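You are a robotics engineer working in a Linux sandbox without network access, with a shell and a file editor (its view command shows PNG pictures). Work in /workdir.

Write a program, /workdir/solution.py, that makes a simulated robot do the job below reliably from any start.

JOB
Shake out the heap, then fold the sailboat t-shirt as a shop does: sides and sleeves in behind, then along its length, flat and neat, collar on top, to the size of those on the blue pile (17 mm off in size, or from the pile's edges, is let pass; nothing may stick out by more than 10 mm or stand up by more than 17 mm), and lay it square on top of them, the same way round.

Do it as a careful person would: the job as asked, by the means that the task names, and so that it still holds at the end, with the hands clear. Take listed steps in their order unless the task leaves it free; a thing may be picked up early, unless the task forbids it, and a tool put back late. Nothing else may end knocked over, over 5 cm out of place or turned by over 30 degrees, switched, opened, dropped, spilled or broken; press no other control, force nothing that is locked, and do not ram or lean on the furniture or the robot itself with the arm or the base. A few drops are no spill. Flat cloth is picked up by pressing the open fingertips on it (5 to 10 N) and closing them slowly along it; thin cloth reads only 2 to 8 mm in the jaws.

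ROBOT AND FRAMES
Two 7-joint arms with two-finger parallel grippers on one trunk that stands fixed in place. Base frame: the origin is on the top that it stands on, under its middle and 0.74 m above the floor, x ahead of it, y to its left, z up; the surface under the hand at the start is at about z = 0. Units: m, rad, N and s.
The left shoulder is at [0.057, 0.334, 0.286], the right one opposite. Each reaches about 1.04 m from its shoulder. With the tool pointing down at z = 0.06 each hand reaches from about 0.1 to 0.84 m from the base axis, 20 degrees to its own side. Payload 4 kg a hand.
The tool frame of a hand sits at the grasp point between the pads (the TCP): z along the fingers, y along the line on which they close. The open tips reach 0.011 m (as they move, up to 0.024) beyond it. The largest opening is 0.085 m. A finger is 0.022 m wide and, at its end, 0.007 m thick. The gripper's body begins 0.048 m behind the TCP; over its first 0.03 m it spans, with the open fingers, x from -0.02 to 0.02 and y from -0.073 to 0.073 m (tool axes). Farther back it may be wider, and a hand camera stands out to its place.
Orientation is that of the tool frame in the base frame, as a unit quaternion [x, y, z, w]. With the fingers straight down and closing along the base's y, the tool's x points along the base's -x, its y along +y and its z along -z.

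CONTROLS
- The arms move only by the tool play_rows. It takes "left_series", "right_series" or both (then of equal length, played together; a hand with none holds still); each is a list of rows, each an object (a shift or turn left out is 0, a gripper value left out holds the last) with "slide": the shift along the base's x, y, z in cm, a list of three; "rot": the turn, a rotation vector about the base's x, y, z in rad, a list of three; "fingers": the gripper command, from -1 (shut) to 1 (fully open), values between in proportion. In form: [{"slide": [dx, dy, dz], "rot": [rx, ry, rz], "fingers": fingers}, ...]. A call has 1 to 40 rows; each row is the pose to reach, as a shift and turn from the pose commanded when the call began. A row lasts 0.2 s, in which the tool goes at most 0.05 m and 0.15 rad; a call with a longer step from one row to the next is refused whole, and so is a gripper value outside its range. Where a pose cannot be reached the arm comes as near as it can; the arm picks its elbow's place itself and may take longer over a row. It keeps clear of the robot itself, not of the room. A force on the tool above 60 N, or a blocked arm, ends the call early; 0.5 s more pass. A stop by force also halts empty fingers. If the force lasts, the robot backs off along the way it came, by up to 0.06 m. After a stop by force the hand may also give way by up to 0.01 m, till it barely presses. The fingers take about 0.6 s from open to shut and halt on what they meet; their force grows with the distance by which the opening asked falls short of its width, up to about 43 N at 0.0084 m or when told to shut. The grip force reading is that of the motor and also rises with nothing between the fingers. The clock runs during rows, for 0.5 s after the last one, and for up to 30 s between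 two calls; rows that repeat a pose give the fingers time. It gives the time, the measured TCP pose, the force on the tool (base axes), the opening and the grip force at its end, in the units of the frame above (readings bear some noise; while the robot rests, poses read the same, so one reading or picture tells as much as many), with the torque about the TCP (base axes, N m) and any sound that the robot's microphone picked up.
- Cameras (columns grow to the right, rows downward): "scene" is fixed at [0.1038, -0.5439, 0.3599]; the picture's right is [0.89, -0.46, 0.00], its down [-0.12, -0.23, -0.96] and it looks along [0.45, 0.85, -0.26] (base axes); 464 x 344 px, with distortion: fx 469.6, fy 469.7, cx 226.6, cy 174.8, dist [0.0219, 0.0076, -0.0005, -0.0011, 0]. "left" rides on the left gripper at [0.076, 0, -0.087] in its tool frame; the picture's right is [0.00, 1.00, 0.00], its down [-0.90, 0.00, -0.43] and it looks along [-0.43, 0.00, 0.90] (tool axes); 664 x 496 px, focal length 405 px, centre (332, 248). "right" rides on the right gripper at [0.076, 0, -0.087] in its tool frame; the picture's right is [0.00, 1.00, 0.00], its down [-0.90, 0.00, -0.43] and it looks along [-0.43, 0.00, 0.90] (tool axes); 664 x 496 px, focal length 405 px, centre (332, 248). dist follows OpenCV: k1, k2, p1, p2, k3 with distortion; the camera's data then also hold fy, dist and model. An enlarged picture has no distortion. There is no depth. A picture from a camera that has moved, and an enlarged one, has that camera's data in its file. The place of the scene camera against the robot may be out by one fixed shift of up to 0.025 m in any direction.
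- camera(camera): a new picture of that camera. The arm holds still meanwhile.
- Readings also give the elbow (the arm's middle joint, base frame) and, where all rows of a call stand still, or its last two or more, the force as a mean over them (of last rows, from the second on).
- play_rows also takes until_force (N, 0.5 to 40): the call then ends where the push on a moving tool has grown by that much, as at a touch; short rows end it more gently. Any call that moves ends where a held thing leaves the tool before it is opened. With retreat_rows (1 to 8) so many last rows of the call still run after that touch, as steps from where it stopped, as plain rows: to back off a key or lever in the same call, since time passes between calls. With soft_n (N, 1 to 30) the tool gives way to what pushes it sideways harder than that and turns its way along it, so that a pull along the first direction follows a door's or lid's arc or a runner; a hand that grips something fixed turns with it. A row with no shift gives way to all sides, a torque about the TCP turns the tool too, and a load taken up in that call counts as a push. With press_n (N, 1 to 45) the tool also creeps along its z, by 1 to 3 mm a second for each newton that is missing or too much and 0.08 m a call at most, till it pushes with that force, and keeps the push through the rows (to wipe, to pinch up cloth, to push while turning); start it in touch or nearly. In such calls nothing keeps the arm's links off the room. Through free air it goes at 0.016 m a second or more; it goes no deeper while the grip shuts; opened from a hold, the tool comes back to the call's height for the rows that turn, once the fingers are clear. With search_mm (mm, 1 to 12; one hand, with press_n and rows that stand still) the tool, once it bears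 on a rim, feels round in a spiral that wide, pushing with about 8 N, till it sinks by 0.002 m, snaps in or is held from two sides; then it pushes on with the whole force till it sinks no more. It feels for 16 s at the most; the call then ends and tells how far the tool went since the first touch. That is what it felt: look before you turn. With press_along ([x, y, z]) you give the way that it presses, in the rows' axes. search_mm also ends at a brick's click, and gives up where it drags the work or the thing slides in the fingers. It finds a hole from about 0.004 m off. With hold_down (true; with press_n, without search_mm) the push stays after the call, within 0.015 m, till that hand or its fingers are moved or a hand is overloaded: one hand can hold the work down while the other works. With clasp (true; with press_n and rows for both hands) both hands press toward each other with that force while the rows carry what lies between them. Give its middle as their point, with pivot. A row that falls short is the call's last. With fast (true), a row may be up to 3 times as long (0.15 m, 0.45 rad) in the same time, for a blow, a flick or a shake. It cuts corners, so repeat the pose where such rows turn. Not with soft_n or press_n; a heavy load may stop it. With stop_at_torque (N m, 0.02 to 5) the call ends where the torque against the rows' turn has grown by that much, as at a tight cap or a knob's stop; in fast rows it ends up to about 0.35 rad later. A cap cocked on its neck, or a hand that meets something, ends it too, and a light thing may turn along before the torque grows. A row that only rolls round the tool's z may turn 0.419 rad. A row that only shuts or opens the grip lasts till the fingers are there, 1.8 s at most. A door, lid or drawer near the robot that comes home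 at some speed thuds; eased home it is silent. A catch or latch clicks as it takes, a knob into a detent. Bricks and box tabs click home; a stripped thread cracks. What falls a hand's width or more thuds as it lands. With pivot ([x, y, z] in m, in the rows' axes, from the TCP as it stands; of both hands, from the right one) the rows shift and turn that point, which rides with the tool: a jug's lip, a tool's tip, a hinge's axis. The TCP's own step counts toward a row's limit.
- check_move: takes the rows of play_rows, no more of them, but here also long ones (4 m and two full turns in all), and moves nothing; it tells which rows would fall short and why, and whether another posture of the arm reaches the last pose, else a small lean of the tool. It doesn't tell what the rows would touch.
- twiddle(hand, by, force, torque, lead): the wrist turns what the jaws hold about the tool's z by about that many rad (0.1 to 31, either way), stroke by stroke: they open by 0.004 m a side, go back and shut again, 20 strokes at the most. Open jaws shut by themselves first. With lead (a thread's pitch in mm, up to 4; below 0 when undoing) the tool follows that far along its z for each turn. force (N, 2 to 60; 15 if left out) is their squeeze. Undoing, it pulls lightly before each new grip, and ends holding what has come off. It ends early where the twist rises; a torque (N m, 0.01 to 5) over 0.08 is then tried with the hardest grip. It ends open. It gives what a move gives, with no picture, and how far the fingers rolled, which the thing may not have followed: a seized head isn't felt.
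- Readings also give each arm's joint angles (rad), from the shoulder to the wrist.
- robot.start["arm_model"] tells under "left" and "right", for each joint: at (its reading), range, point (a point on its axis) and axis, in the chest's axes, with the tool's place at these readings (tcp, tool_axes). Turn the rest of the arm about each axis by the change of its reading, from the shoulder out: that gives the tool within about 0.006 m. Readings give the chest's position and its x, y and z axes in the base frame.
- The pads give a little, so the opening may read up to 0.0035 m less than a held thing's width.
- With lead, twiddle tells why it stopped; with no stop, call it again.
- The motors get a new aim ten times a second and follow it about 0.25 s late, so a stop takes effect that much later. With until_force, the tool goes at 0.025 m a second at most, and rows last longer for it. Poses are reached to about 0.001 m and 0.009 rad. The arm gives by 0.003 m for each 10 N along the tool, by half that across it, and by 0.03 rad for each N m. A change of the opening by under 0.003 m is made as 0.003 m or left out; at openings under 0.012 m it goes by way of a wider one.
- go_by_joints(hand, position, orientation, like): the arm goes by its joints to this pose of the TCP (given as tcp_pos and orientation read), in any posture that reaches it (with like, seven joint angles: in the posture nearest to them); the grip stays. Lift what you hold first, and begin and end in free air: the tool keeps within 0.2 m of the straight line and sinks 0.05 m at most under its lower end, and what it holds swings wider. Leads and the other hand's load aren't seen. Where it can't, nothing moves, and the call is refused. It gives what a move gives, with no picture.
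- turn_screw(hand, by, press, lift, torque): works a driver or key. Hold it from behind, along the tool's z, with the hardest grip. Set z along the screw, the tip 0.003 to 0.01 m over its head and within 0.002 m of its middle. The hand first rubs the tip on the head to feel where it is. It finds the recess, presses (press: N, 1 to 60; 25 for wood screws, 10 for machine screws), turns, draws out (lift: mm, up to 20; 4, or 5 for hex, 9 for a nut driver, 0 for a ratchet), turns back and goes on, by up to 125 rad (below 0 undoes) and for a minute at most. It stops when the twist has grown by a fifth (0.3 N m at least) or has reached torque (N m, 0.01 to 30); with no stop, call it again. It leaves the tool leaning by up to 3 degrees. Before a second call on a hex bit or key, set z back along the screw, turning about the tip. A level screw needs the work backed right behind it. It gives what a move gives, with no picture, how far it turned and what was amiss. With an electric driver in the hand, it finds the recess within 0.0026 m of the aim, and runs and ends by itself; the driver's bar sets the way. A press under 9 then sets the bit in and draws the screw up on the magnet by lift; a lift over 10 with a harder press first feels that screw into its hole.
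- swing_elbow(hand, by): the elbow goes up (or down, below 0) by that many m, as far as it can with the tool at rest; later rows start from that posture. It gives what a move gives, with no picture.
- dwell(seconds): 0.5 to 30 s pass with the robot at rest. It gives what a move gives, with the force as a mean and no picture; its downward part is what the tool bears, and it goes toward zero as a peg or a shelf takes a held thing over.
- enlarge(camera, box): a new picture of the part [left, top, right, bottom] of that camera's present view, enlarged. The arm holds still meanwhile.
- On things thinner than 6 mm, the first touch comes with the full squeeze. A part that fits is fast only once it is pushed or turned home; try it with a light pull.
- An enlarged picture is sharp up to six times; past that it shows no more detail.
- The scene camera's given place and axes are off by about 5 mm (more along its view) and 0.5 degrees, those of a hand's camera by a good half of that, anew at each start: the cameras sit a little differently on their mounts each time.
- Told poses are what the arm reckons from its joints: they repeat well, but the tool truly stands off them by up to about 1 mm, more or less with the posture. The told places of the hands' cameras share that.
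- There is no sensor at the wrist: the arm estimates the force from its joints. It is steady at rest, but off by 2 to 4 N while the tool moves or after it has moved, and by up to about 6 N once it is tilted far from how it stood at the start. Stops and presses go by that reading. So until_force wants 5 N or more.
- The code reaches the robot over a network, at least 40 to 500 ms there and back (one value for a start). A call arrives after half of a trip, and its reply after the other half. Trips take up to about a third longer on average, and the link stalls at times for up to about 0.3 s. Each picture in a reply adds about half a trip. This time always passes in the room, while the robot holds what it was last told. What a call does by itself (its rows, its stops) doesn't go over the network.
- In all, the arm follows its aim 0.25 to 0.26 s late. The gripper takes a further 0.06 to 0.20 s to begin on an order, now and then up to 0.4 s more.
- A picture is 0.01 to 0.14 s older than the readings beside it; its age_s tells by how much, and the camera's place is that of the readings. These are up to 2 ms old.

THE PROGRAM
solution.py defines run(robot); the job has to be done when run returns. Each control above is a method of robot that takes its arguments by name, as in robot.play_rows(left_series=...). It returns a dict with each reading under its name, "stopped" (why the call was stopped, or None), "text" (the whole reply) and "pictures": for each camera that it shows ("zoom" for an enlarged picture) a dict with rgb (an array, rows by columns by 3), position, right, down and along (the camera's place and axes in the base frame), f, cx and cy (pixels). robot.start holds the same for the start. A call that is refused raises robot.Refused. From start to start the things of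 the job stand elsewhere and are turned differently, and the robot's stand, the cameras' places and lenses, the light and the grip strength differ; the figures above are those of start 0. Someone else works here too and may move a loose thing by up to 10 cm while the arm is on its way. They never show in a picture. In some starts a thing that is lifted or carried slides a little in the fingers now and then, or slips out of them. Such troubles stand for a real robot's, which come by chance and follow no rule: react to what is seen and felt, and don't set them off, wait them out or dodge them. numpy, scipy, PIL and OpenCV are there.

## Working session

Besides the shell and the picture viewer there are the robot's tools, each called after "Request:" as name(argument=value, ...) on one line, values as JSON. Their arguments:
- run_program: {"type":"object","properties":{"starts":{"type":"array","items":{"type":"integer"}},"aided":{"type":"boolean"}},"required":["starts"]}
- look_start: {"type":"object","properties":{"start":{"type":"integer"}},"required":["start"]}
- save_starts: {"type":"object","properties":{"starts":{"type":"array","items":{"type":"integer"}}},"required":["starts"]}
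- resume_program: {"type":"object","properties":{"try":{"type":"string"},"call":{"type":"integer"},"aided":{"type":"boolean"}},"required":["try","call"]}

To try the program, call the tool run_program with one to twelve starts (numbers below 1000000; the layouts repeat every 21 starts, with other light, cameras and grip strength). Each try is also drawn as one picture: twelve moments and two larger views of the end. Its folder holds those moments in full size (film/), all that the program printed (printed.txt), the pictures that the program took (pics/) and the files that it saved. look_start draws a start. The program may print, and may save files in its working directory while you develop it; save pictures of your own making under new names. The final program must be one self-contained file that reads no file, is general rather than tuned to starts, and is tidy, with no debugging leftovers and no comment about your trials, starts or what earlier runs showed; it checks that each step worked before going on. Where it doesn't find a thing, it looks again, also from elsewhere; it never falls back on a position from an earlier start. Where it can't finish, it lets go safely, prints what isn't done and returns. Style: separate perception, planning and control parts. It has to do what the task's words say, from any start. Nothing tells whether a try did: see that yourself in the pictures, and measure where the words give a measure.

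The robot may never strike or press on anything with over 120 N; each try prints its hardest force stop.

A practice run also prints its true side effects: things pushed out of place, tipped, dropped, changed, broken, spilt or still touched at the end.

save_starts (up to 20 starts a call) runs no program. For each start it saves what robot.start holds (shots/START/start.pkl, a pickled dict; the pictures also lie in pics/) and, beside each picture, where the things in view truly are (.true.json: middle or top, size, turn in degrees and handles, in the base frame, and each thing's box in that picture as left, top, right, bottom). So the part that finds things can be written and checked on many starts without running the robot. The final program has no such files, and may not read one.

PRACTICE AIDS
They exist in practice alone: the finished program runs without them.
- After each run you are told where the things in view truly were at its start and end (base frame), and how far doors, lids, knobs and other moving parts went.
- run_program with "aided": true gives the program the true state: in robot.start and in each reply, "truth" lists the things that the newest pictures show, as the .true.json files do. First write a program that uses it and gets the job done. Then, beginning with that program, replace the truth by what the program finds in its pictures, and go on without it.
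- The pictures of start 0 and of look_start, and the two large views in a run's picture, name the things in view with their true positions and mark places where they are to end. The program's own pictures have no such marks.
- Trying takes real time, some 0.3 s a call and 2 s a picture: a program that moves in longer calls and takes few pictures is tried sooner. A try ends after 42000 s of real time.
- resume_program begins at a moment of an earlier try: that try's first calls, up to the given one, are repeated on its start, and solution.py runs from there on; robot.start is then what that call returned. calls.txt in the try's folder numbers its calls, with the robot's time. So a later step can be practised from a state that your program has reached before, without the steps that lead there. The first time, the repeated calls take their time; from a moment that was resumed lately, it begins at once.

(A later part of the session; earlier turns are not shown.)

```bash
cd /workdir; ls runs | grep ^014; wc -l src/*.py dev/exp6.py dev/xp.py dev/logger.py; for s in 12 33 54 75 18 39 60 81 17 38 59 3; do echo "== $s"; grep -E "PLAN|SIDE|BODY|STRIP|PACKET|MISSED|!!|Traceback|Error|Failure" runs/014_start$s/log.txt | cut -c1-200 | head -20; done
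```

```text
014_start12
014_start17
014_start18
014_start3
014_start33
014_start38
014_start39
014_start54
014_start59
014_start60
014_start75
014_start81
  135 src/a_base.py
  330 src/b_perception.py
  226 src/c_space.py
  205 src/d_plan.py
  184 src/e_control.py
   73 src/f_job.py
   87 dev/exp6.py
   43 dev/xp.py
   25 dev/logger.py
 1308 total
== 12
#7 swing_elbow n=0 {'hand': 'left', 'by': 0.0363173224633586} real=9 t=10.8 l:[0.455, 0.17, 0.464] w=0.0853 g=0.2 F=[-0.8, 1.3, 0.8] q=[-0.1, 0.2, -0.7, 1.2, 0.2, 1.6, 2.4] e=[0.14, 0.35, 0.7] !! left
#8 swing_elbow n=0 {'hand': 'right', 'by': 0.03656933163702013} real=9 t=12.6 r:[0.455, -0.17, 0.463] w=0.0853 g=0.1 F=[-0.5, -1.2, -1.0] q=[-0.2, 0.2, -0.8, 1.2, 0.3, 1.6, 2.4] e=[0.15, -0.35, 0.7] !
#13 swing_elbow n=0 {'hand': 'left', 'by': 0.0375057583503353} real=7 t=27.3 l:[0.537, -0.049, 0.35] w=0.0853 g=0.0 F=[0.2, -1.0, -0.1] q=[0.6, 0.7, -0.3, 0.8, 0.4, 1.6, 2.3] e=[0.28, 0.19, 0.62] !! l
PLAN first 0.72 0.014 {'left': (array([ 0.604,  0.044,  0.004, -0.93 ,  0.   ,  0.   ]), np.float64(0.14)), 'right': (array([ 0.708, -0.13 ,  0.004, -0.179,  0.   ,  0.   ]), np.float64(0.4))}
#18 swing_elbow n=0 {'hand': 'left', 'by': 0.027229447645401455} real=4 t=38.9 l:[0.607, 0.045, 0.068] w=0.0552 g=0.1 F=[-0.6, 0.4, 1.5] q=[0.6, 1.0, 0.4, 1.1, -0.3, 1.1, 0.7] e=[0.34, 0.13, 0.52] !! 
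#25 play_rows n=10 {'fast': True} real=92 t=51.2 l:[0.272, -0.077, 0.351] w=0.0048 g=27.0 F=[0.5, 0.0, 0.1] q=[1.4, 0.4, 0.5, 1.3, -0.2, 1.5, -0.9] e=[0.09, 0.18, 0.68] r:[0.656, -0.089, 0.349] w=0.00
PLAN second 1.97 0.008 {'left': (array([ 0.632,  0.005,  0.004, -3.098,  0.   ,  0.   ]), np.float64(0.14)), 'right': (array([ 0.335, -0.008,  0.004,  0.044,  0.   ,  0.   ]), np.float64(0.2))}
#32 check_move n=13 {} real=4 t=None !! left hand would fall short: row 12, 13 (row 12: the arm would meet the other arm; short by 0.002 m and 0.384 rad; another posture of the arm reaches the last po
#36 swing_elbow n=0 {'hand': 'left', 'by': 0.02855856867003957} real=3 t=69.7 l:[0.631, 0.007, 0.07] w=0.0403 g=0.0 F=[-0.7, 0.4, -0.6] q=[0.4, 1.1, -0.2, 0.9, 0.2, 1.2, 2.5] e=[0.4, 0.18, 0.49] !! le
BODY [ 0.003 -0.025] -0.00042790775794365743 0.31169414761394054 0.4433255610513842
SIDE -1 False [[-0.128  0.017]
PLAN side 0.67 0.017 {'left': (array([ 0.603, -0.035,  0.004,  0.872,  0.   ,  0.   ]), np.float64(0.26)), 'right': (array([ 0.42 , -0.31 ,  0.004, -0.   ,  0.   ,  0.   ]), np.float64(0.26))}
#52 swing_elbow n=0 {'hand': 'left', 'by': 0.0536220532798584} real=5 t=105.9 l:[0.617, -0.047, 0.071] w=0.0357 g=0.0 F=[0.1, -0.8, 1.1] q=[0.7, 1.1, 0.3, 0.8, -0.3, 1.3, -1.3] e=[0.35, 0.09, 0.48] !!
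#53 swing_elbow n=0 {'hand': 'right', 'by': 0.028959555351297777} real=4 t=107.3 r:[0.42, -0.328, 0.071] w=0.0359 g=0.1 F=[-0.4, -1.5, -0.8] q=[0.3, 0.5, 0.4, 2.1, -0.4, 0.6, 0.4] e=[0.27, -0.28, 0.65
#63 swing_elbow n=0 {'hand': 'left', 'by': 0.18353355053383322} real=10 t=126.2 l:[0.38, 0.182, 0.365] w=0.0848 g=0.0 F=[-1.3, -0.4, -1.4] q=[-1.1, 0.2, -0.9, 1.9, -0.7, 1.3, 1.9] e=[0.09, 0.4, 0.7] !
#64 swing_elbow n=0 {'hand': 'right', 'by': 0.027815698153179618} real=3 t=127.5 r:[0.383, -0.396, 0.224] w=0.0853 g=0.1 F=[0.3, 0.2, -0.3] q=[0.6, 0.2, 1.0, 2.0, -0.2, 1.0, 0.2] e=[0.14, -0.29, 0.7] 
SIDE 1 False [[0.127 0.011]
PLAN side 0.38 0.019 {'left': (array([0.412, 0.134, 0.004, 0.872, 0.   , 0.   ]), np.float64(0.31)), 'right': (array([ 0.178, -0.096,  0.004,  1.745, -0.019,  0.111]), np.float64(0.31))}
#68 swing_elbow n=0 {'hand': 'left', 'by': 0.05179903836724596} real=6 t=134.3 l:[0.399, 0.145, 0.072] w=0.0363 g=0.0 F=[-0.5, 0.3, 2.5] q=[0.8, 0.6, 0.4, 2.0, -0.4, 0.6, -1.0] e=[0.23, 0.18, 0.64] !!
STRIP [-0.001  0.003] 0.008454579016064834 0.18917485832976066 0.4522871407393825
== 33
#7 swing_elbow n=0 {'hand': 'left', 'by': 0.038707670134072045} real=8 t=9.3 l:[0.455, 0.17, 0.463] w=0.0851 g=0.0 F=[-0.3, 0.2, 0.1] q=[-0.2, 0.2, -0.8, 1.2, 0.3, 1.6, 2.4] e=[0.14, 0.35, 0.7] !! lef
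#8 swing_elbow n=0 {'hand': 'right', 'by': 0.03635360890506488} real=7 t=11.0 r:[0.455, -0.17, 0.464] w=0.0851 g=0.0 F=[-1.4, -0.1, 0.5] q=[-0.1, 0.2, -0.8, 1.2, 0.3, 1.6, 2.4] e=[0.14, -0.35, 0.7] !!
#13 swing_elbow n=0 {'hand': 'left', 'by': 0.03999952431533581} real=5 t=24.5 l:[0.537, -0.05, 0.349] w=0.0851 g=0.0 F=[0.2, 0.7, 1.0] q=[0.6, 0.7, -0.3, 0.8, 0.3, 1.6, 2.3] e=[0.28, 0.19, 0.62] !! le
PLAN first 0.79 0.022 {'left': (array([ 0.601,  0.048,  0.004, -0.941,  0.   ,  0.   ]), np.float64(0.42)), 'right': (array([ 0.702, -0.128,  0.004, -0.191,  0.   ,  0.   ]), np.float64(0.0))}
#18 swing_elbow n=0 {'hand': 'left', 'by': 0.028359687920705295} real=3 t=34.2 l:[0.603, 0.05, 0.068] w=0.0550 g=0.2 F=[0.3, 1.3, 0.1] q=[0.6, 0.9, 0.3, 1.2, -0.3, 1.1, 0.6] e=[0.34, 0.14, 0.53] !! le
#19 check_move n=28 {} real=1 t=None !! left hand would fall short: row 19 (row 19: the arm would meet the other arm; short by 0.033 m and 0.052 rad; another posture of the arm reaches the last pose)
#22 swing_elbow n=0 {'hand': 'right', 'by': 0.05995917870664201} real=43 t=40.8 r:[0.702, -0.13, 0.068] w=0.0550 g=0.0 F=[-2.4, -0.2, 1.4] q=[0.2, 1.1, -0.3, 0.8, 0.3, 1.3, 2.5] e=[0.43, -0.26, 0.47] 
#33 check_move n=13 {} real=5 t=None !! right hand would fall short: row 13 (row 13: joint 6, 7 at its end (1 is at the shoulder); short by 0.012 m and 1.728 rad; another posture of the arm reaches th
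#35 swing_elbow n=0 {'hand': 'right', 'by': 0.02216547190477434} real=3 t=63.2 r:[0.421, -0.329, 0.204] w=0.0851 g=0.0 F=[-1.8, 0.7, 1.8] q=[0.4, 0.3, 0.5, 2.0, -0.2, 1.0, 0.5] e=[0.16, -0.29, 0.69] !
PLAN second 2.83 0.008 {'left': (array([ 0.589, -0.228,  0.004, -3.131, -0.3  , -0.003]), np.float64(0.3)), 'right': (array([ 0.294, -0.232,  0.004,  0.011,  0.112,  0.001]), np.float64(0.4))}
#53 swing_elbow n=0 {'hand': 'right', 'by': 0.026805517274627527} real=3 t=94.2 r:[0.383, -0.395, 0.224] w=0.0851 g=0.1 F=[-0.7, -0.1, 0.7] q=[0.6, 0.2, 1.0, 2.0, -0.2, 1.0, 0.3] e=[0.14, -0.28, 0.7] 
BODY [ 0.013 -0.018] -0.044209488157753274 0.31991291331787464 0.4403971863229652
SIDE -1 False [[-0.136  0.017]
PLAN side 0.75 0.016 {'left': (array([ 0.59 , -0.05 ,  0.004,  0.828,  0.   ,  0.   ]), np.float64(0.25)), 'right': (array([ 0.388, -0.325,  0.004, -0.044,  0.   ,  0.   ]), np.float64(0.27))}
#57 swing_elbow n=0 {'hand': 'left', 'by': 0.053368107078609214} real=5 t=101.2 l:[0.604, -0.062, 0.071] w=0.0358 g=0.0 F=[0.5, 2.5, -0.3] q=[0.7, 1.1, 0.3, 0.8, -0.3, 1.3, -1.3] e=[0.34, 0.08, 0.48] 
#58 swing_elbow n=0 {'hand': 'right', 'by': 0.033231617413537626} real=3 t=102.5 r:[0.388, -0.343, 0.072] w=0.0365 g=0.2 F=[-3.0, -0.1, 0.1] q=[0.3, 0.5, 0.4, 2.2, -0.4, 0.5, 0.4] e=[0.25, -0.28, 0.66
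#68 swing_elbow n=0 {'hand': 'left', 'by': 0.17866633449775313} real=8 t=117.8 l:[0.369, 0.183, 0.365] w=0.0851 g=0.0 F=[1.2, 1.6, 1.6] q=[-1.2, 0.2, -1.1, 1.9, -0.7, 1.3, 1.9] e=[0.08, 0.41, 0.7] !! 
#69 swing_elbow n=0 {'hand': 'right', 'by': 0.028919624311490293} real=4 t=119.0 r:[0.383, -0.395, 0.224] w=0.0851 g=0.1 F=[-0.9, -0.3, 2.2] q=[0.6, 0.2, 1.0, 2.0, -0.2, 1.0, 0.3] e=[0.14, -0.28, 0.7]
SIDE 1 False [[0.132 0.014]
PLAN side 0.46 0.019 {'left': (array([0.394, 0.133, 0.004, 0.828, 0.   , 0.   ]), np.float64(0.29)), 'right': (array([ 0.152, -0.088,  0.004,  1.701, -0.015,  0.112]), np.float64(0.29))}
== 54
#7 swing_elbow n=0 {'hand': 'left', 'by': 0.03657063013076954} real=7 t=9.2 l:[0.455, 0.17, 0.463] w=0.0851 g=0.0 F=[0.5, -1.6, 0.4] q=[-0.2, 0.2, -0.8, 1.2, 0.3, 1.6, 2.4] e=[0.15, 0.35, 0.7] !! left
#8 swing_elbow n=0 {'hand': 'right', 'by': 0.03829218584013637} real=7 t=11.0 r:[0.456, -0.17, 0.462] w=0.0851 g=0.1 F=[0.8, 3.8, -0.6] q=[-0.2, 0.2, -0.8, 1.2, 0.3, 1.6, 2.4] e=[0.14, -0.35, 0.7] !! 
#13 swing_elbow n=0 {'hand': 'left', 'by': 0.04116572885480661} real=7 t=24.7 l:[0.537, -0.05, 0.349] w=0.0851 g=0.0 F=[-0.2, -2.4, -0.3] q=[0.6, 0.7, -0.3, 0.8, 0.3, 1.6, 2.3] e=[0.28, 0.18, 0.62] !!
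PLAN first 0.72 0.012 {'left': (array([ 0.601,  0.05 ,  0.004, -0.945,  0.   ,  0.   ]), np.float64(0.2)), 'right': (array([ 0.704, -0.128,  0.004, -0.195,  0.   ,  0.   ]), np.float64(0.4))}
#18 swing_elbow n=0 {'hand': 'left', 'by': 0.031190451636520216} real=3 t=34.5 l:[0.603, 0.052, 0.068] w=0.0550 g=0.0 F=[0.2, -1.6, -0.3] q=[0.6, 0.9, 0.3, 1.2, -0.3, 1.1, 0.6] e=[0.34, 0.14, 0.53] !!
#25 play_rows n=10 {'fast': True} real=45 t=45.0 l:[0.264, -0.068, 0.351] w=0.0061 g=5.5 F=[1.1, 0.5, 0.9] q=[1.4, 0.3, 0.5, 1.3, -0.2, 1.5, -0.9] e=[0.09, 0.19, 0.68] r:[0.648, -0.094, 0.348] w=0.006
PLAN second 2.03 0.008 {'left': (array([ 0.643,  0.01 ,  0.004, -3.128,  0.   ,  0.   ]), np.float64(0.14)), 'right': (array([0.341, 0.006, 0.004, 0.013, 0.   , 0.   ]), np.float64(0.2))}
#32 check_move n=13 {} real=3 t=None !! left hand would fall short: row 12, 13 (row 12: the arm would meet the other arm; short by 0.002 m and 0.367 rad; another posture of the arm reaches the last po
#34 swing_elbow n=0 {'hand': 'left', 'by': 0.021980269873216423} real=3 t=58.2 l:[0.601, 0.076, 0.124] w=0.0397 g=0.0 F=[0.1, -2.6, 0.8] q=[0.4, 0.8, -0.1, 1.2, 0.1, 1.1, 2.1] e=[0.35, 0.22, 0.57] !! 
#37 swing_elbow n=0 {'hand': 'left', 'by': 0.038666843853044905} real=4 t=61.1 l:[0.642, 0.012, 0.072] w=0.0397 g=0.0 F=[2.0, -1.0, -1.9] q=[0.4, 1.1, -0.2, 0.9, 0.2, 1.2, 2.5] e=[0.4, 0.18, 0.49] !! 
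#50 swing_elbow n=0 {'hand': 'right', 'by': 0.023812803806933607} real=3 t=87.0 r:[0.384, -0.395, 0.224] w=0.0851 g=0.1 F=[-1.2, 3.1, 0.0] q=[0.6, 0.2, 0.9, 2.0, -0.2, 1.0, 0.2] e=[0.14, -0.29, 0.7] !
BODY [-0.001 -0.012] 0.0037178026423472232 0.3117293469993807 0.4462670176877048
SIDE -1 False [[-0.127  0.015]
PLAN side 1.31 0.013 {'left': (array([ 0.59 , -0.043,  0.004,  0.876,  0.   ,  0.   ]), np.float64(0.53)), 'right': (array([ 0.407, -0.327,  0.004,  0.004,  0.   ,  0.   ]), np.float64(0.38))}
#54 swing_elbow n=0 {'hand': 'left', 'by': 0.04947272424891351} real=5 t=93.3 l:[0.604, -0.054, 0.072] w=0.0358 g=0.0 F=[-0.5, 0.6, 1.8] q=[0.7, 1.1, 0.4, 0.8, -0.3, 1.3, -1.3] e=[0.34, 0.08, 0.48] !!
#55 swing_elbow n=0 {'hand': 'right', 'by': 0.032267936504448466} real=3 t=94.6 r:[0.408, -0.346, 0.072] w=0.0355 g=0.0 F=[-1.4, 1.3, -0.3] q=[0.3, 0.5, 0.4, 2.2, -0.4, 0.5, 0.5] e=[0.26, -0.28, 0.65]
#65 swing_elbow n=0 {'hand': 'left', 'by': 0.18651008811063116} real=9 t=111.4 l:[0.369, 0.182, 0.365] w=0.0851 g=0.1 F=[1.5, -3.4, -1.5] q=[-1.2, 0.2, -1.0, 1.9, -0.7, 1.3, 1.9] e=[0.08, 0.4, 0.7] !!
#66 swing_elbow n=0 {'hand': 'right', 'by': 0.030827977937499012} real=4 t=112.6 r:[0.383, -0.396, 0.224] w=0.0851 g=0.0 F=[-0.1, 2.0, -1.3] q=[0.7, 0.2, 1.0, 2.0, -0.2, 1.0, 0.3] e=[0.14, -0.28, 0.7]
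SIDE 1 False [[0.13  0.011]
PLAN side 0.46 0.014 {'left': (array([0.395, 0.125, 0.004, 0.876, 0.   , 0.   ]), np.float64(0.46)), 'right': (array([ 0.154, -0.11 ,  0.004,  1.749, -0.02 ,  0.111]), np.float64(0.46))}
== 75
#1 check_move n=11 {} real=4 t=None !! left hand would fall short: row 11 (row 11: joint 6, 7 at its end (1 is at the shoulder); short by 0.005 m and 2.007 rad; another posture of the arm reaches the 
#3 swing_elbow n=0 {'hand': 'left', 'by': 0.0265353929295634} real=6 t=5.0 l:[0.404, 0.172, 0.431] w=0.0853 g=0.1 F=[-0.1, -0.1, 0.4] q=[1.2, 0.2, 1.0, 1.3, -0.2, 1.7, 0.3] e=[0.1, 0.25, 0.7] !! left 
#4 swing_elbow n=0 {'hand': 'right', 'by': 0.020836740158976835} real=5 t=6.2 r:[0.415, -0.185, 0.433] w=0.0853 g=0.1 F=[0.3, -0.8, -1.1] q=[0.8, 0.2, 0.5, 1.3, -0.1, 1.7, 0.3] e=[0.12, -0.28, 0.7] !!
#7 swing_elbow n=0 {'hand': 'left', 'by': 0.02629003527189409} real=6 t=9.3 l:[0.4, 0.171, 0.454] w=0.0853 g=0.0 F=[-0.2, 0.2, 1.3] q=[1.2, 0.2, 1.1, 1.2, -0.2, 1.8, -0.2] e=[0.1, 0.24, 0.69] !! left 
#8 swing_elbow n=0 {'hand': 'right', 'by': 0.0262015426623232} real=6 t=10.7 r:[0.4, -0.17, 0.454] w=0.0853 g=0.1 F=[-0.3, 0.8, -0.7] q=[1.1, 0.2, 0.9, 1.2, -0.2, 1.8, -0.3] e=[0.11, -0.26, 0.7] !! ri
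#13 swing_elbow n=0 {'hand': 'left', 'by': 0.030474992953672713} real=6 t=17.5 l:[0.455, 0.169, 0.463] w=0.0853 g=0.1 F=[-0.4, 0.4, -0.3] q=[-0.2, 0.2, -0.8, 1.2, 0.3, 1.6, 2.4] e=[0.14, 0.35, 0.7] !!
#14 swing_elbow n=0 {'hand': 'right', 'by': 0.03616972151216634} real=8 t=19.4 r:[0.455, -0.17, 0.463] w=0.0853 g=0.1 F=[0.2, 0.1, -1.2] q=[-0.2, 0.2, -0.8, 1.2, 0.3, 1.6, 2.4] e=[0.15, -0.35, 0.7] !!
#19 swing_elbow n=0 {'hand': 'left', 'by': 0.040565366401198} real=5 t=34.1 l:[0.536, -0.05, 0.348] w=0.0853 g=0.0 F=[-0.2, 0.3, 0.8] q=[0.6, 0.7, -0.2, 0.8, 0.3, 1.6, 2.3] e=[0.27, 0.18, 0.62] !! lef
PLAN first 0.8 0.018 {'left': (array([ 0.604,  0.046,  0.004, -0.994,  0.   ,  0.   ]), np.float64(0.14)), 'right': (array([ 0.699, -0.138,  0.004, -0.243,  0.   ,  0.   ]), np.float64(0.4))}
#24 swing_elbow n=0 {'hand': 'left', 'by': 0.026575220795738135} real=3 t=44.9 l:[0.607, 0.049, 0.068] w=0.0552 g=0.0 F=[-0.8, 0.0, 0.8] q=[0.6, 1.0, 0.3, 1.1, -0.3, 1.1, 0.7] e=[0.34, 0.13, 0.52] !! 
#31 play_rows n=10 {'fast': True} real=57 t=59.3 l:[0.294, -0.056, 0.351] w=0.0043 g=37.0 F=[-0.1, 0.7, 0.5] q=[0.4, 0.5, -1.1, 1.3, 0.4, 1.6, -1.4] e=[0.25, 0.25, 0.65] r:[0.67, -0.113, 0.346] w=0.00
#37 swing_elbow n=0 {'hand': 'left', 'by': 0.04144874735229541} real=6 t=72.2 l:[0.384, 0.394, 0.224] w=0.0853 g=0.0 F=[0.7, -0.2, 0.5] q=[-0.8, 0.2, -0.8, 2.0, 0.2, 1.0, -0.2] e=[0.12, 0.4, 0.7] !! l
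PLAN second 2.03 0.008 {'left': (array([ 0.647, -0.013,  0.004, -3.126,  0.   ,  0.   ]), np.float64(0.14)), 'right': (array([ 0.349, -0.018,  0.004,  0.015,  0.   ,  0.   ]), np.float64(0.2))}
#39 check_move n=13 {} real=4 t=None !! left hand would fall short: row 12, 13 (row 12: the arm would meet the other arm; short by 0.003 m and 0.419 rad; another posture of the arm reaches the last po
#41 swing_elbow n=0 {'hand': 'left', 'by': 0.11019729474953403} real=7 t=80.1 l:[0.602, 0.057, 0.125] w=0.0400 g=0.2 F=[0.0, -0.4, 0.0] q=[0.3, 0.9, -0.3, 1.1, 0.2, 1.2, 2.0] e=[0.37, 0.23, 0.55] !! l
#44 swing_elbow n=0 {'hand': 'left', 'by': 0.03797485467550325} real=6 t=84.8 l:[0.646, -0.012, 0.071] w=0.0400 g=0.0 F=[-0.3, 0.0, 0.3] q=[0.4, 1.1, -0.3, 0.7, 0.3, 1.3, 2.5] e=[0.41, 0.17, 0.47] !! 
BODY [-0.004 -0.023] -0.0148734258071328 0.32235732600243133 0.4494383522182275
SIDE -1 False [[-0.132  0.014]
PLAN side 0.66 0.017 {'left': (array([ 0.605, -0.042,  0.004,  0.858,  0.   ,  0.   ]), np.float64(0.25)), 'right': (array([ 0.43 , -0.326,  0.004,  0.16 ,  0.   ,  0.   ]), np.float64(0.26))}
#60 swing_elbow n=0 {'hand': 'left', 'by': 0.05464923178865193} real=5 t=120.7 l:[0.62, -0.053, 0.073] w=0.0364 g=0.1 F=[-0.7, 0.0, 0.4] q=[0.7, 1.1, 0.3, 0.8, -0.3, 1.3, -1.3] e=[0.35, 0.09, 0.47] !!
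== 18
#3 swing_elbow n=0 {'hand': 'left', 'by': 0.024538629185097843} real=5 t=4.6 l:[0.4, 0.17, 0.454] w=0.0852 g=0.0 F=[-0.5, 0.9, 0.6] q=[1.2, 0.2, 1.0, 1.2, -0.2, 1.8, -0.2] e=[0.1, 0.25, 0.7] !! left h
#8 swing_elbow n=0 {'hand': 'left', 'by': 0.03236098160875743} real=8 t=9.9 l:[0.455, 0.171, 0.464] w=0.0852 g=0.1 F=[-1.6, 1.0, -0.3] q=[-0.2, 0.2, -0.8, 1.2, 0.3, 1.6, 2.4] e=[0.15, 0.35, 0.7] !! le
#9 swing_elbow n=0 {'hand': 'right', 'by': 0.03676562412155336} real=8 t=11.5 r:[0.455, -0.17, 0.464] w=0.0852 g=0.1 F=[0.1, -1.3, 0.9] q=[-0.2, 0.2, -0.8, 1.2, 0.3, 1.6, 2.4] e=[0.15, -0.35, 0.7] !! 
< truncated lines 112-187 >
...0.26))}
#67 swing_elbow n=0 {'hand': 'right', 'by': 0.036084412930646334} real=5 t=132.8 r:[0.608, -0.309, 0.072] w=0.0355 g=0.0 F=[-3.4, -0.2, 1.3] q=[0.2, 0.8, 0.3, 1.4, -0.3, 0.9, -1.2] e=[0.36, -0.26, 0.5
STRIP [-0.011 -0.006] 0.02624083484049944 0.20424078440198232 0.4421616617325107
PLAN slay 1.31 0.014 {'left': (array([ 0.466,  0.056,  0.008, -0.211,  0.   ,  0.   ]), np.float64(0.4)), 'right': (array([ 0.327, -0.05 ,  0.008,  3.671, -0.065, -0.038]), np.float64(0.4))}
#83 swing_elbow n=0 {'hand': 'right', 'by': 0.051414405655349146} real=6 t=157.1 r:[0.315, -0.034, 0.075] w=0.0400 g=0.1 F=[-0.9, -1.3, 3.1] q=[0.7, 0.5, -0.3, 2.1, 0.4, 0.5, 2.5] e=[0.23, -0.2, 0.65]
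== 17
#1 check_move n=12 {} real=4 t=None !! left hand would fall short: row 12 (row 12: joint 6, 7 at its end (1 is at the shoulder); short by 0.003 m and 2.007 rad; another posture of the arm reaches the 
#3 swing_elbow n=0 {'hand': 'left', 'by': 0.021428369316367917} real=6 t=5.3 l:[0.407, 0.145, 0.444] w=0.0851 g=0.0 F=[-0.9, 0.4, 0.4] q=[0.9, 0.2, 0.6, 1.2, -0.1, 1.8, 0.0] e=[0.12, 0.26, 0.7] !! lef
#4 swing_elbow n=0 {'hand': 'right', 'by': 0.040924409478708} real=10 t=7.4 r:[0.293, -0.378, 0.286] w=0.0851 g=0.0 F=[0.7, -0.1, 2.0] q=[-1.2, -0.2, -0.8, 2.0, -0.2, 1.2, -2.6] e=[0.02, -0.25, 0.7] !
#7 swing_elbow n=0 {'hand': 'right', 'by': 0.02676500153349946} real=7 t=10.9 r:[0.294, -0.355, 0.283] w=0.0851 g=0.1 F=[-1.5, -1.2, 1.4] q=[-1.1, -0.2, -0.8, 2.1, -0.1, 1.2, -2.8] e=[0.01, -0.26, 0.7
#15 swing_elbow n=0 {'hand': 'left', 'by': 0.03721716633322324} real=8 t=28.6 l:[0.455, 0.17, 0.464] w=0.0851 g=0.1 F=[-2.3, -2.4, 0.0] q=[-0.1, 0.2, -0.8, 1.2, 0.3, 1.6, 2.4] e=[0.14, 0.35, 0.7] !! l
#16 swing_elbow n=0 {'hand': 'right', 'by': 0.030873679276667714} real=5 t=30.4 r:[0.455, -0.17, 0.464] w=0.0851 g=0.0 F=[0.0, -0.1, 0.8] q=[-0.2, 0.2, -0.8, 1.2, 0.3, 1.6, 2.4] e=[0.15, -0.35, 0.7] !
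#21 swing_elbow n=0 {'hand': 'left', 'by': 0.036869414760690375} real=4 t=45.3 l:[0.152, -0.24, 0.356] w=0.0851 g=0.1 F=[-0.6, 0.1, -0.3] q=[1.1, 0.4, -0.5, 1.4, 0.4, 1.0, 1.4] e=[0.13, 0.2, 0.68] !! 
PLAN first 5.1 0.011 {'left': (array([ 0.197, -0.478,  0.004,  1.391,  0.087,  0.48 ]), np.float64(0.6)), 'right': (array([ 0.372, -0.375,  0.004,  0.641,  0.   ,  0.   ]), np.float64(0.14))}
#24 check_move n=20 {} real=20 t=None !! left hand would fall short: row 13, 14, 15, 16, 17, 18, 19, 20 (row 13: the arm would meet the other arm; short by 0.015 m and 3.805 rad; another posture of th
#26 swing_elbow n=0 {'hand': 'left', 'by': 0.04468511288510245} real=5 t=59.2 l:[0.205, -0.366, 0.216] w=0.0552 g=0.0 F=[-2.3, -1.7, -0.4] q=[1.5, 0.7, 0.3, 1.2, -0.5, 0.8, -0.7] e=[0.09, 0.04, 0.59] 
#27 swing_elbow n=0 {'hand': 'right', 'by': 0.020754566196170426} real=4 t=60.5 r:[0.349, -0.394, 0.212] w=0.0552 g=0.0 F=[-0.8, -0.9, 0.9] q=[-0.5, 0.2, -0.4, 2.0, 0.1, 1.0, 1.0] e=[0.11, -0.37, 0.7]
#30 swing_elbow n=0 {'hand': 'left', 'by': 0.03657963529842294} real=56 t=66.2 l:[0.196, -0.467, 0.071] w=0.0552 g=0.1 F=[-1.4, 0.1, 0.4] q=[1.4, 1.1, 0.3, 0.8, -0.6, 0.8, -2.4] e=[0.12, -0.05, 0.46] 
#43 swing_elbow n=0 {'hand': 'left', 'by': 0.024432158286222343} real=4 t=96.0 l:[0.333, 0.516, 0.224] w=0.0848 g=0.0 F=[-0.4, 0.5, 0.1] q=[0.2, 0.2, 0.9, 2.0, -0.2, 1.0, 0.2] e=[0.15, 0.32, 0.7] !! l
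#44 swing_elbow n=0 {'hand': 'right', 'by': 0.03804480282963672} real=5 t=98.3 r:[0.383, 0.049, 0.496] w=0.0851 g=0.1 F=[-0.7, 0.3, 1.8] q=[0.4, 0.4, -0.7, 0.8, 0.1, 1.8, 0.6] e=[0.22, -0.27, 0.67] !!
PLAN second 0.87 0.018 {'left': (array([ 0.497, -0.014,  0.004,  0.038,  0.   ,  0.   ]), np.float64(0.28)), 'right': (array([ 0.206, -0.025,  0.004,  0.038,  0.   ,  0.   ]), np.float64(0.2))}
#48 swing_elbow n=0 {'hand': 'left', 'by': 0.02956901035131763} real=4 t=105.2 l:[0.496, -0.012, 0.071] w=0.0403 g=0.0 F=[-1.5, -1.3, -0.5] q=[0.8, 0.8, 0.3, 1.4, -0.3, 0.9, -0.5] e=[0.27, 0.1, 0.57] 
BODY [-0.015 -0.016] 0.013941407872913203 0.32146246105688775 0.4447997527756502
SIDE -1 False [[-0.127  0.012]
PLAN side 1.44 0.034 {'left': (array([0.539, 0.398, 0.004, 1.585, 0.   , 0.   ]), np.float64(0.32)), 'right': (array([0.566, 0.084, 0.004, 0.712, 0.   , 0.   ]), np.float64(0.6))}
#64 swing_elbow n=0 {'hand': 'left', 'by': 0.08739381747707418} real=6 t=142.6 l:[0.558, 0.398, 0.071] w=0.0364 g=0.0 F=[-0.4, 0.1, 1.6] q=[0.0, 0.7, 0.3, 1.6, -0.3, 0.8, -1.2] e=[0.34, 0.32, 0.6] !! 
== 38
#1 check_move n=11 {} real=4 t=None !! left hand would fall short: row 11 (row 11: joint 6, 7 at its end (1 is at the shoulder); short by 0.009 m and 2.007 rad; another posture of the arm reaches the 
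#3 swing_elbow n=0 {'hand': 'left', 'by': 0.02284524727486568} real=8 t=3.8 l:[0.426, 0.138, 0.423] w=0.0853 g=0.1 F=[0.0, 0.1, 0.9] q=[0.9, 0.3, 0.6, 1.2, -0.2, 1.7, 0.2] e=[0.13, 0.24, 0.69] !! left
#10 swing_elbow n=0 {'hand': 'left', 'by': 0.03825926755208407} real=8 t=10.6 l:[0.456, 0.17, 0.464] w=0.0853 g=0.1 F=[-0.2, 0.4, 1.2] q=[-0.1, 0.2, -0.8, 1.2, 0.3, 1.6, 2.4] e=[0.14, 0.35, 0.7] !! le
#11 swing_elbow n=0 {'hand': 'right', 'by': 0.033899075953232036} real=8 t=12.1 r:[0.456, -0.17, 0.464] w=0.0853 g=0.1 F=[3.0, 0.3, 0.6] q=[-0.2, 0.2, -0.8, 1.2, 0.3, 1.6, 2.4] e=[0.15, -0.35, 0.7] !!
#16 swing_elbow n=0 {'hand': 'left', 'by': 0.036769877344179566} real=7 t=25.8 l:[0.153, -0.24, 0.357] w=0.0853 g=0.0 F=[-0.6, 0.5, 0.7] q=[1.1, 0.4, -0.5, 1.4, 0.4, 1.0, 1.4] e=[0.13, 0.2, 0.68] !! l
PLAN first 6.35 0.013 {'left': (array([ 0.199, -0.475,  0.004,  1.4  ,  0.077,  0.443]), np.float64(0.6)), 'right': (array([ 0.37 , -0.371,  0.004,  0.649,  0.   ,  0.   ]), np.float64(0.6))}
#19 check_move n=19 {} real=30 t=None !! left hand would fall short: row 12 (row 12: the arm would meet the other arm; short by 0.013 m and 3.892 rad; another posture of the arm reaches the last pose)
#21 swing_elbow n=0 {'hand': 'left', 'by': 0.06638922970977133} real=8 t=36.9 l:[0.199, -0.339, 0.223] w=0.0551 g=0.0 F=[0.9, 0.1, 0.7] q=[1.5, 0.7, 0.3, 1.2, -0.5, 0.9, -0.4] e=[0.09, 0.06, 0.61] !! 
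#24 swing_elbow n=0 {'hand': 'left', 'by': 0.038251286192461806} real=51 t=42.5 l:[0.198, -0.464, 0.069] w=0.0551 g=0.0 F=[0.2, -0.5, 0.3] q=[1.4, 1.2, 0.3, 0.8, -0.6, 0.9, -2.4] e=[0.12, -0.05, 0.45]
#37 swing_elbow n=0 {'hand': 'left', 'by': 0.029090602985476593} real=4 t=66.6 l:[0.332, 0.516, 0.224] w=0.0853 g=0.0 F=[0.5, 0.8, 0.6] q=[0.2, 0.2, 1.0, 2.0, -0.2, 1.0, 0.3] e=[0.15, 0.32, 0.7] !! le
#38 swing_elbow n=0 {'hand': 'right', 'by': 0.03327567675244579} real=5 t=68.3 r:[0.397, 0.079, 0.496] w=0.0853 g=0.0 F=[1.2, -0.2, -2.0] q=[0.5, 0.5, -0.7, 0.7, 0.2, 1.8, 0.5] e=[0.25, -0.23, 0.65] !
PLAN second 1.74 0.013 {'left': (array([ 0.511,  0.252,  0.004, -3.126, -0.187, -0.003]), np.float64(0.28)), 'right': (array([0.216, 0.248, 0.004, 0.015, 0.037, 0.001]), np.float64(0.2))}
#40 check_move n=15 {} real=6 t=None !! left hand would fall short: row 13 (row 13: the arm would meet the other arm; short by 0.019 m and 0.209 rad; another posture of the arm reaches the last pose)
#42 swing_elbow n=0 {'hand': 'right', 'by': 0.02819465522927465} real=3 t=72.7 r:[0.256, 0.209, 0.189] w=0.0400 g=0.1 F=[2.1, -0.4, -0.3] q=[1.1, 0.7, -0.3, 1.2, 0.1, 1.2, -1.0] e=[0.2, -0.1, 0.61] !!
#55 check_move n=16 {} real=2 t=None !! left hand would fall short: row 14, 15, 16 (row 14: joint 6, 7 at its end (1 is at the shoulder); short by 0.009 m and 2.129 rad; another posture of the arm rea
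#57 swing_elbow n=0 {'hand': 'left', 'by': 0.03345944725087634} real=6 t=98.8 l:[0.384, 0.554, 0.162] w=0.0853 g=0.2 F=[-1.3, 0.4, 0.6] q=[-0.2, 0.4, 0.5, 2.0, -0.2, 0.8, 1.1] e=[0.22, 0.36, 0.68] !! 
#60 swing_elbow n=0 {'hand': 'left', 'by': 0.03193931257202852} real=4 t=101.6 l:[0.332, 0.517, 0.224] w=0.0853 g=0.1 F=[0.6, 0.6, 1.5] q=[0.2, 0.2, 1.0, 2.0, -0.2, 1.0, 0.3] e=[0.15, 0.32, 0.7] !! le
BODY [ 0.003 -0.018] -0.01827946617496501 0.3256035127083778 0.43672078216964433
SIDE -1 False [[-0.139  0.014]
PLAN side 0.44 0.018 {'left': (array([0.539, 0.39 , 0.004, 1.553, 0.   , 0.   ]), np.float64(0.19)), 'right': (array([0.554, 0.045, 0.004, 0.54 , 0.   , 0.   ]), np.float64(0.3))}
== 59
#10 swing_elbow n=0 {'hand': 'left', 'by': 0.03536433992721376} real=8 t=17.6 l:[0.455, 0.17, 0.464] w=0.0851 g=0.2 F=[-0.5, -0.3, 1.5] q=[-0.1, 0.2, -0.8, 1.2, 0.3, 1.6, 2.4] e=[0.15, 0.35, 0.7] !! l
#11 swing_elbow n=0 {'hand': 'right', 'by': 0.031248885143688825} real=6 t=19.1 r:[0.455, -0.17, 0.464] w=0.0851 g=0.0 F=[1.6, -1.9, -0.3] q=[-0.2, 0.2, -0.8, 1.2, 0.3, 1.6, 2.4] e=[0.15, -0.35, 0.7] 
#16 swing_elbow n=0 {'hand': 'left', 'by': 0.03810020950415981} real=7 t=32.6 l:[0.154, -0.239, 0.355] w=0.0851 g=0.1 F=[-2.3, 0.8, 1.9] q=[1.2, 0.3, -0.4, 1.4, 0.4, 1.0, 1.4] e=[0.12, 0.2, 0.68] !! l
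PLAN first 4.71 0.011 {'left': (array([ 0.198, -0.477,  0.004,  1.387,  0.082,  0.442]), np.float64(0.6)), 'right': (array([ 0.374, -0.373,  0.004,  0.637,  0.   ,  0.   ]), np.float64(0.14))}
#19 check_move n=19 {} real=31 t=None !! left hand would fall short: row 13 (row 13: the arm would meet the other arm; short by 0.013 m and 3.63 rad; another posture of the arm reaches the last pose)
#21 swing_elbow n=0 {'hand': 'left', 'by': 0.046725132919704246} real=6 t=45.6 l:[0.198, -0.355, 0.215] w=0.0553 g=0.0 F=[-2.5, 1.0, 0.6] q=[1.5, 0.7, 0.4, 1.2, -0.5, 0.9, -0.7] e=[0.09, 0.05, 0.59] !
#22 swing_elbow n=0 {'hand': 'right', 'by': 0.020752948595370562} real=3 t=46.6 r:[0.378, -0.362, 0.2] w=0.0553 g=0.1 F=[0.8, -0.2, -2.3] q=[-0.5, 0.2, -0.4, 2.0, 0.0, 0.9, 0.9] e=[0.13, -0.37, 0.7] !
#25 swing_elbow n=0 {'hand': 'left', 'by': 0.041427388014914676} real=50 t=51.5 l:[0.197, -0.466, 0.07] w=0.0553 g=0.1 F=[-2.7, 0.7, 0.6] q=[1.4, 1.2, 0.3, 0.8, -0.6, 0.9, -2.4] e=[0.12, -0.05, 0.45] 
#38 swing_elbow n=0 {'hand': 'left', 'by': 0.02441828840441272} real=2 t=76.2 l:[0.332, 0.516, 0.224] w=0.0847 g=0.1 F=[-0.8, 0.6, 0.5] q=[0.2, 0.2, 0.9, 2.0, -0.2, 1.0, 0.2] e=[0.15, 0.32, 0.7] !! le
#39 swing_elbow n=0 {'hand': 'right', 'by': 0.03710993668438721} real=5 t=77.9 r:[0.391, 0.058, 0.496] w=0.0851 g=0.2 F=[0.5, -0.8, -1.7] q=[0.5, 0.4, -0.5, 0.8, 0.0, 1.8, 0.6] e=[0.21, -0.25, 0.67] !
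PLAN second 2.3 0.014 {'left': (array([ 0.465,  0.181,  0.004, -0.383,  0.   ,  0.   ]), np.float64(0.6)), 'right': (array([0.255, 0.197, 0.004, 0.417, 0.   , 0.   ]), np.float64(0.85))}
#43 swing_elbow n=0 {'hand': 'left', 'by': 0.02667142629638373} real=3 t=82.1 l:[0.466, 0.183, 0.071] w=0.0403 g=0.0 F=[-0.5, 0.4, 0.4] q=[0.6, 0.6, 0.3, 1.9, -0.3, 0.7, 0.3] e=[0.27, 0.2, 0.63] !! le
BODY [-0.021  0.045] -0.10495694992953553 0.24907002211039606 0.3098203603540861
SIDE -1 False [[-0.086  0.073]
PLAN side 0.13 0.013 {'left': (array([ 0.515,  0.197,  0.004, -1.676,  0.   ,  0.   ]), np.float64(0.4)), 'right': (array([ 0.517, -0.01 ,  0.004,  0.593,  0.   ,  0.   ]), np.float64(0.4))}
#59 swing_elbow n=0 {'hand': 'right', 'by': 0.028652776575173827} real=4 t=109.3 r:[0.527, -0.025, 0.072] w=0.0367 g=0.1 F=[0.5, -0.3, -1.6] q=[0.7, 0.8, 0.3, 1.4, -0.3, 0.9, 0.2] e=[0.29, -0.12, 0.57
#69 swing_elbow n=0 {'hand': 'right', 'by': 0.023923288042825935} real=3 t=122.2 r:[0.384, -0.395, 0.224] w=0.0847 g=0.1 F=[0.6, 0.2, -0.2] q=[0.6, 0.2, 0.9, 2.0, -0.2, 1.0, 0.2] e=[0.14, -0.29, 0.7] 
SIDE 1 False [[0.088 0.073]
PLAN side 1.5 0.016 {'left': (array([ 0.342,  0.215,  0.004, -1.676, -0.012, -0.112]), np.float64(0.4)), 'right': (array([ 0.279, -0.007,  0.004, -0.803,  0.   ,  0.   ]), np.float64(0.4))}
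#73 swing_elbow n=0 {'hand': 'right', 'by': 0.03510604116992998} real=4 t=128.3 r:[0.266, -0.019, 0.072] w=0.0364 g=0.1 F=[-0.3, -1.6, -0.2] q=[1.3, 0.5, 0.4, 2.1, -0.4, 0.6, -1.4] e=[0.13, -0.12, 0.6
== 3
#7 swing_elbow n=0 {'hand': 'left', 'by': 0.03819656955192684} real=9 t=8.7 l:[0.455, 0.17, 0.463] w=0.0852 g=0.0 F=[2.3, 0.4, -2.1] q=[-0.2, 0.2, -0.9, 1.2, 0.3, 1.6, 2.4] e=[0.15, 0.36, 0.7] !! left
#8 swing_elbow n=0 {'hand': 'right', 'by': 0.03736945170783966} real=8 t=10.4 r:[0.455, -0.17, 0.463] w=0.0852 g=0.1 F=[-0.5, -1.7, 0.3] q=[-0.2, 0.2, -0.8, 1.2, 0.3, 1.6, 2.4] e=[0.14, -0.35, 0.7] !!
#13 swing_elbow n=0 {'hand': 'left', 'by': 0.043932640900099504} real=8 t=23.0 l:[0.492, -0.077, 0.348] w=0.0852 g=0.0 F=[0.0, -0.6, -2.2] q=[0.7, 0.6, -0.3, 0.9, 0.3, 1.5, 2.2] e=[0.26, 0.18, 0.63] !
PLAN first 0.68 0.013 {'left': (array([ 0.549,  0.014,  0.004, -0.871,  0.   ,  0.   ]), np.float64(0.2)), 'right': (array([ 0.665, -0.156,  0.004,  3.021,  0.   ,  0.   ]), np.float64(0.2))}
#18 swing_elbow n=0 {'hand': 'right', 'by': 0.031641216601576025} real=6 t=33.0 r:[0.665, -0.159, 0.069] w=0.0553 g=0.1 F=[-0.6, -0.7, 0.1] q=[0.2, 1.0, -0.2, 1.1, 0.2, 1.1, 2.6] e=[0.41, -0.27, 0.52]
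PLAN second 5.07 -0.0 {'left': (array([ 0.533,  0.044,  0.004, -3.007,  0.   ,  0.   ]), np.float64(0.0)), 'right': (array([0.244, 0.005, 0.004, 0.134, 0.   , 0.   ]), np.float64(0.4))}
#32 check_move n=12 {} real=3 t=None !! left hand would fall short: row 11, 12 (row 11: the arm would meet the other arm; short by 0.001 m and 0.192 rad; another posture of the arm reaches the last po
BODY [ 0.006 -0.028] -0.027083560919090033 0.3187454840174905 0.43923189866371026
SIDE -1 False [[-0.13   0.012]
PLAN side 1.19 0.013 {'left': (array([ 0.706, -0.097,  0.004, -2.645, -0.462, -0.25 ]), np.float64(0.46)), 'right': (array([ 0.43 , -0.285,  0.004, -0.376,  0.   ,  0.   ]), np.float64(0.35))}
#51 swing_elbow n=0 {'hand': 'right', 'by': 0.039447465168770166} real=4 t=88.6 r:[0.423, -0.302, 0.072] w=0.0364 g=0.0 F=[-0.7, -0.2, -0.5] q=[0.3, 0.5, 0.4, 2.1, -0.3, 0.6, -0.1] e=[0.26, -0.27, 0.6
SIDE 1 False [[0.131 0.017]
PLAN side 0.38 0.019 {'left': (array([0.577, 0.131, 0.004, 0.497, 0.   , 0.   ]), np.float64(0.29)), 'right': (array([ 0.298, -0.001,  0.004,  1.369,  0.   ,  0.   ]), np.float64(0.35))}
#64 swing_elbow n=0 {'hand': 'right', 'by': 0.02828418915100848} real=3 t=105.6 r:[0.281, 0.002, 0.072] w=0.0364 g=0.1 F=[-0.5, 0.3, 1.0] q=[1.3, 0.6, 0.4, 2.0, -0.4, 0.6, 0.7] e=[0.13, -0.11, 0.64] !
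STRIP [-0.003 -0.008] -0.012803918497101385 0.1968741059589058 0.4387455692814274
PLAN length 0.91 0.014 {'left': (array([ 0.6  ,  0.072,  0.008, -0.717, -0.113,  0.099]), np.float64(0.5)), 'right': (array([ 0.669, -0.058,  0.008, -1.457,  0.   ,  0.   ]), np.float64(0.3))}
#78 check_move n=14 {} real=3 t=None !! right hand would fall short: row 12, 13, 14 (row 12: joint 7 at its end (1 is at the shoulder); short by 0.007 m and 1.309 rad; another posture of the arm reach
#80 swing_elbow n=0 {'hand': 'right', 'by': 0.06763761644865073} real=5 t=125.3 r:[0.622, -0.086, 0.149] w=0.0405 g=0.1 F=[-1.0, -0.6, 0.8] q=[0.5, 0.9, 0.3, 1.1, -0.3, 1.3, -0.8] e=[0.34, -0.18, 0.56
#83 swing_elbow n=0 {'hand': 'right', 'by': 0.05709780130694313} real=5 t=129.0 r:[0.69, -0.055, 0.076] w=0.0405 g=0.2 F=[-1.3, -0.4, 0.2] q=[0.5, 1.2, 0.4, 0.7, -0.4, 1.4, -1.7] e=[0.4, -0.14, 0.46] 
PACKET [0.005 0.111] 0.0371602681072849 0.2000475551627175 0.2307008767368416
```

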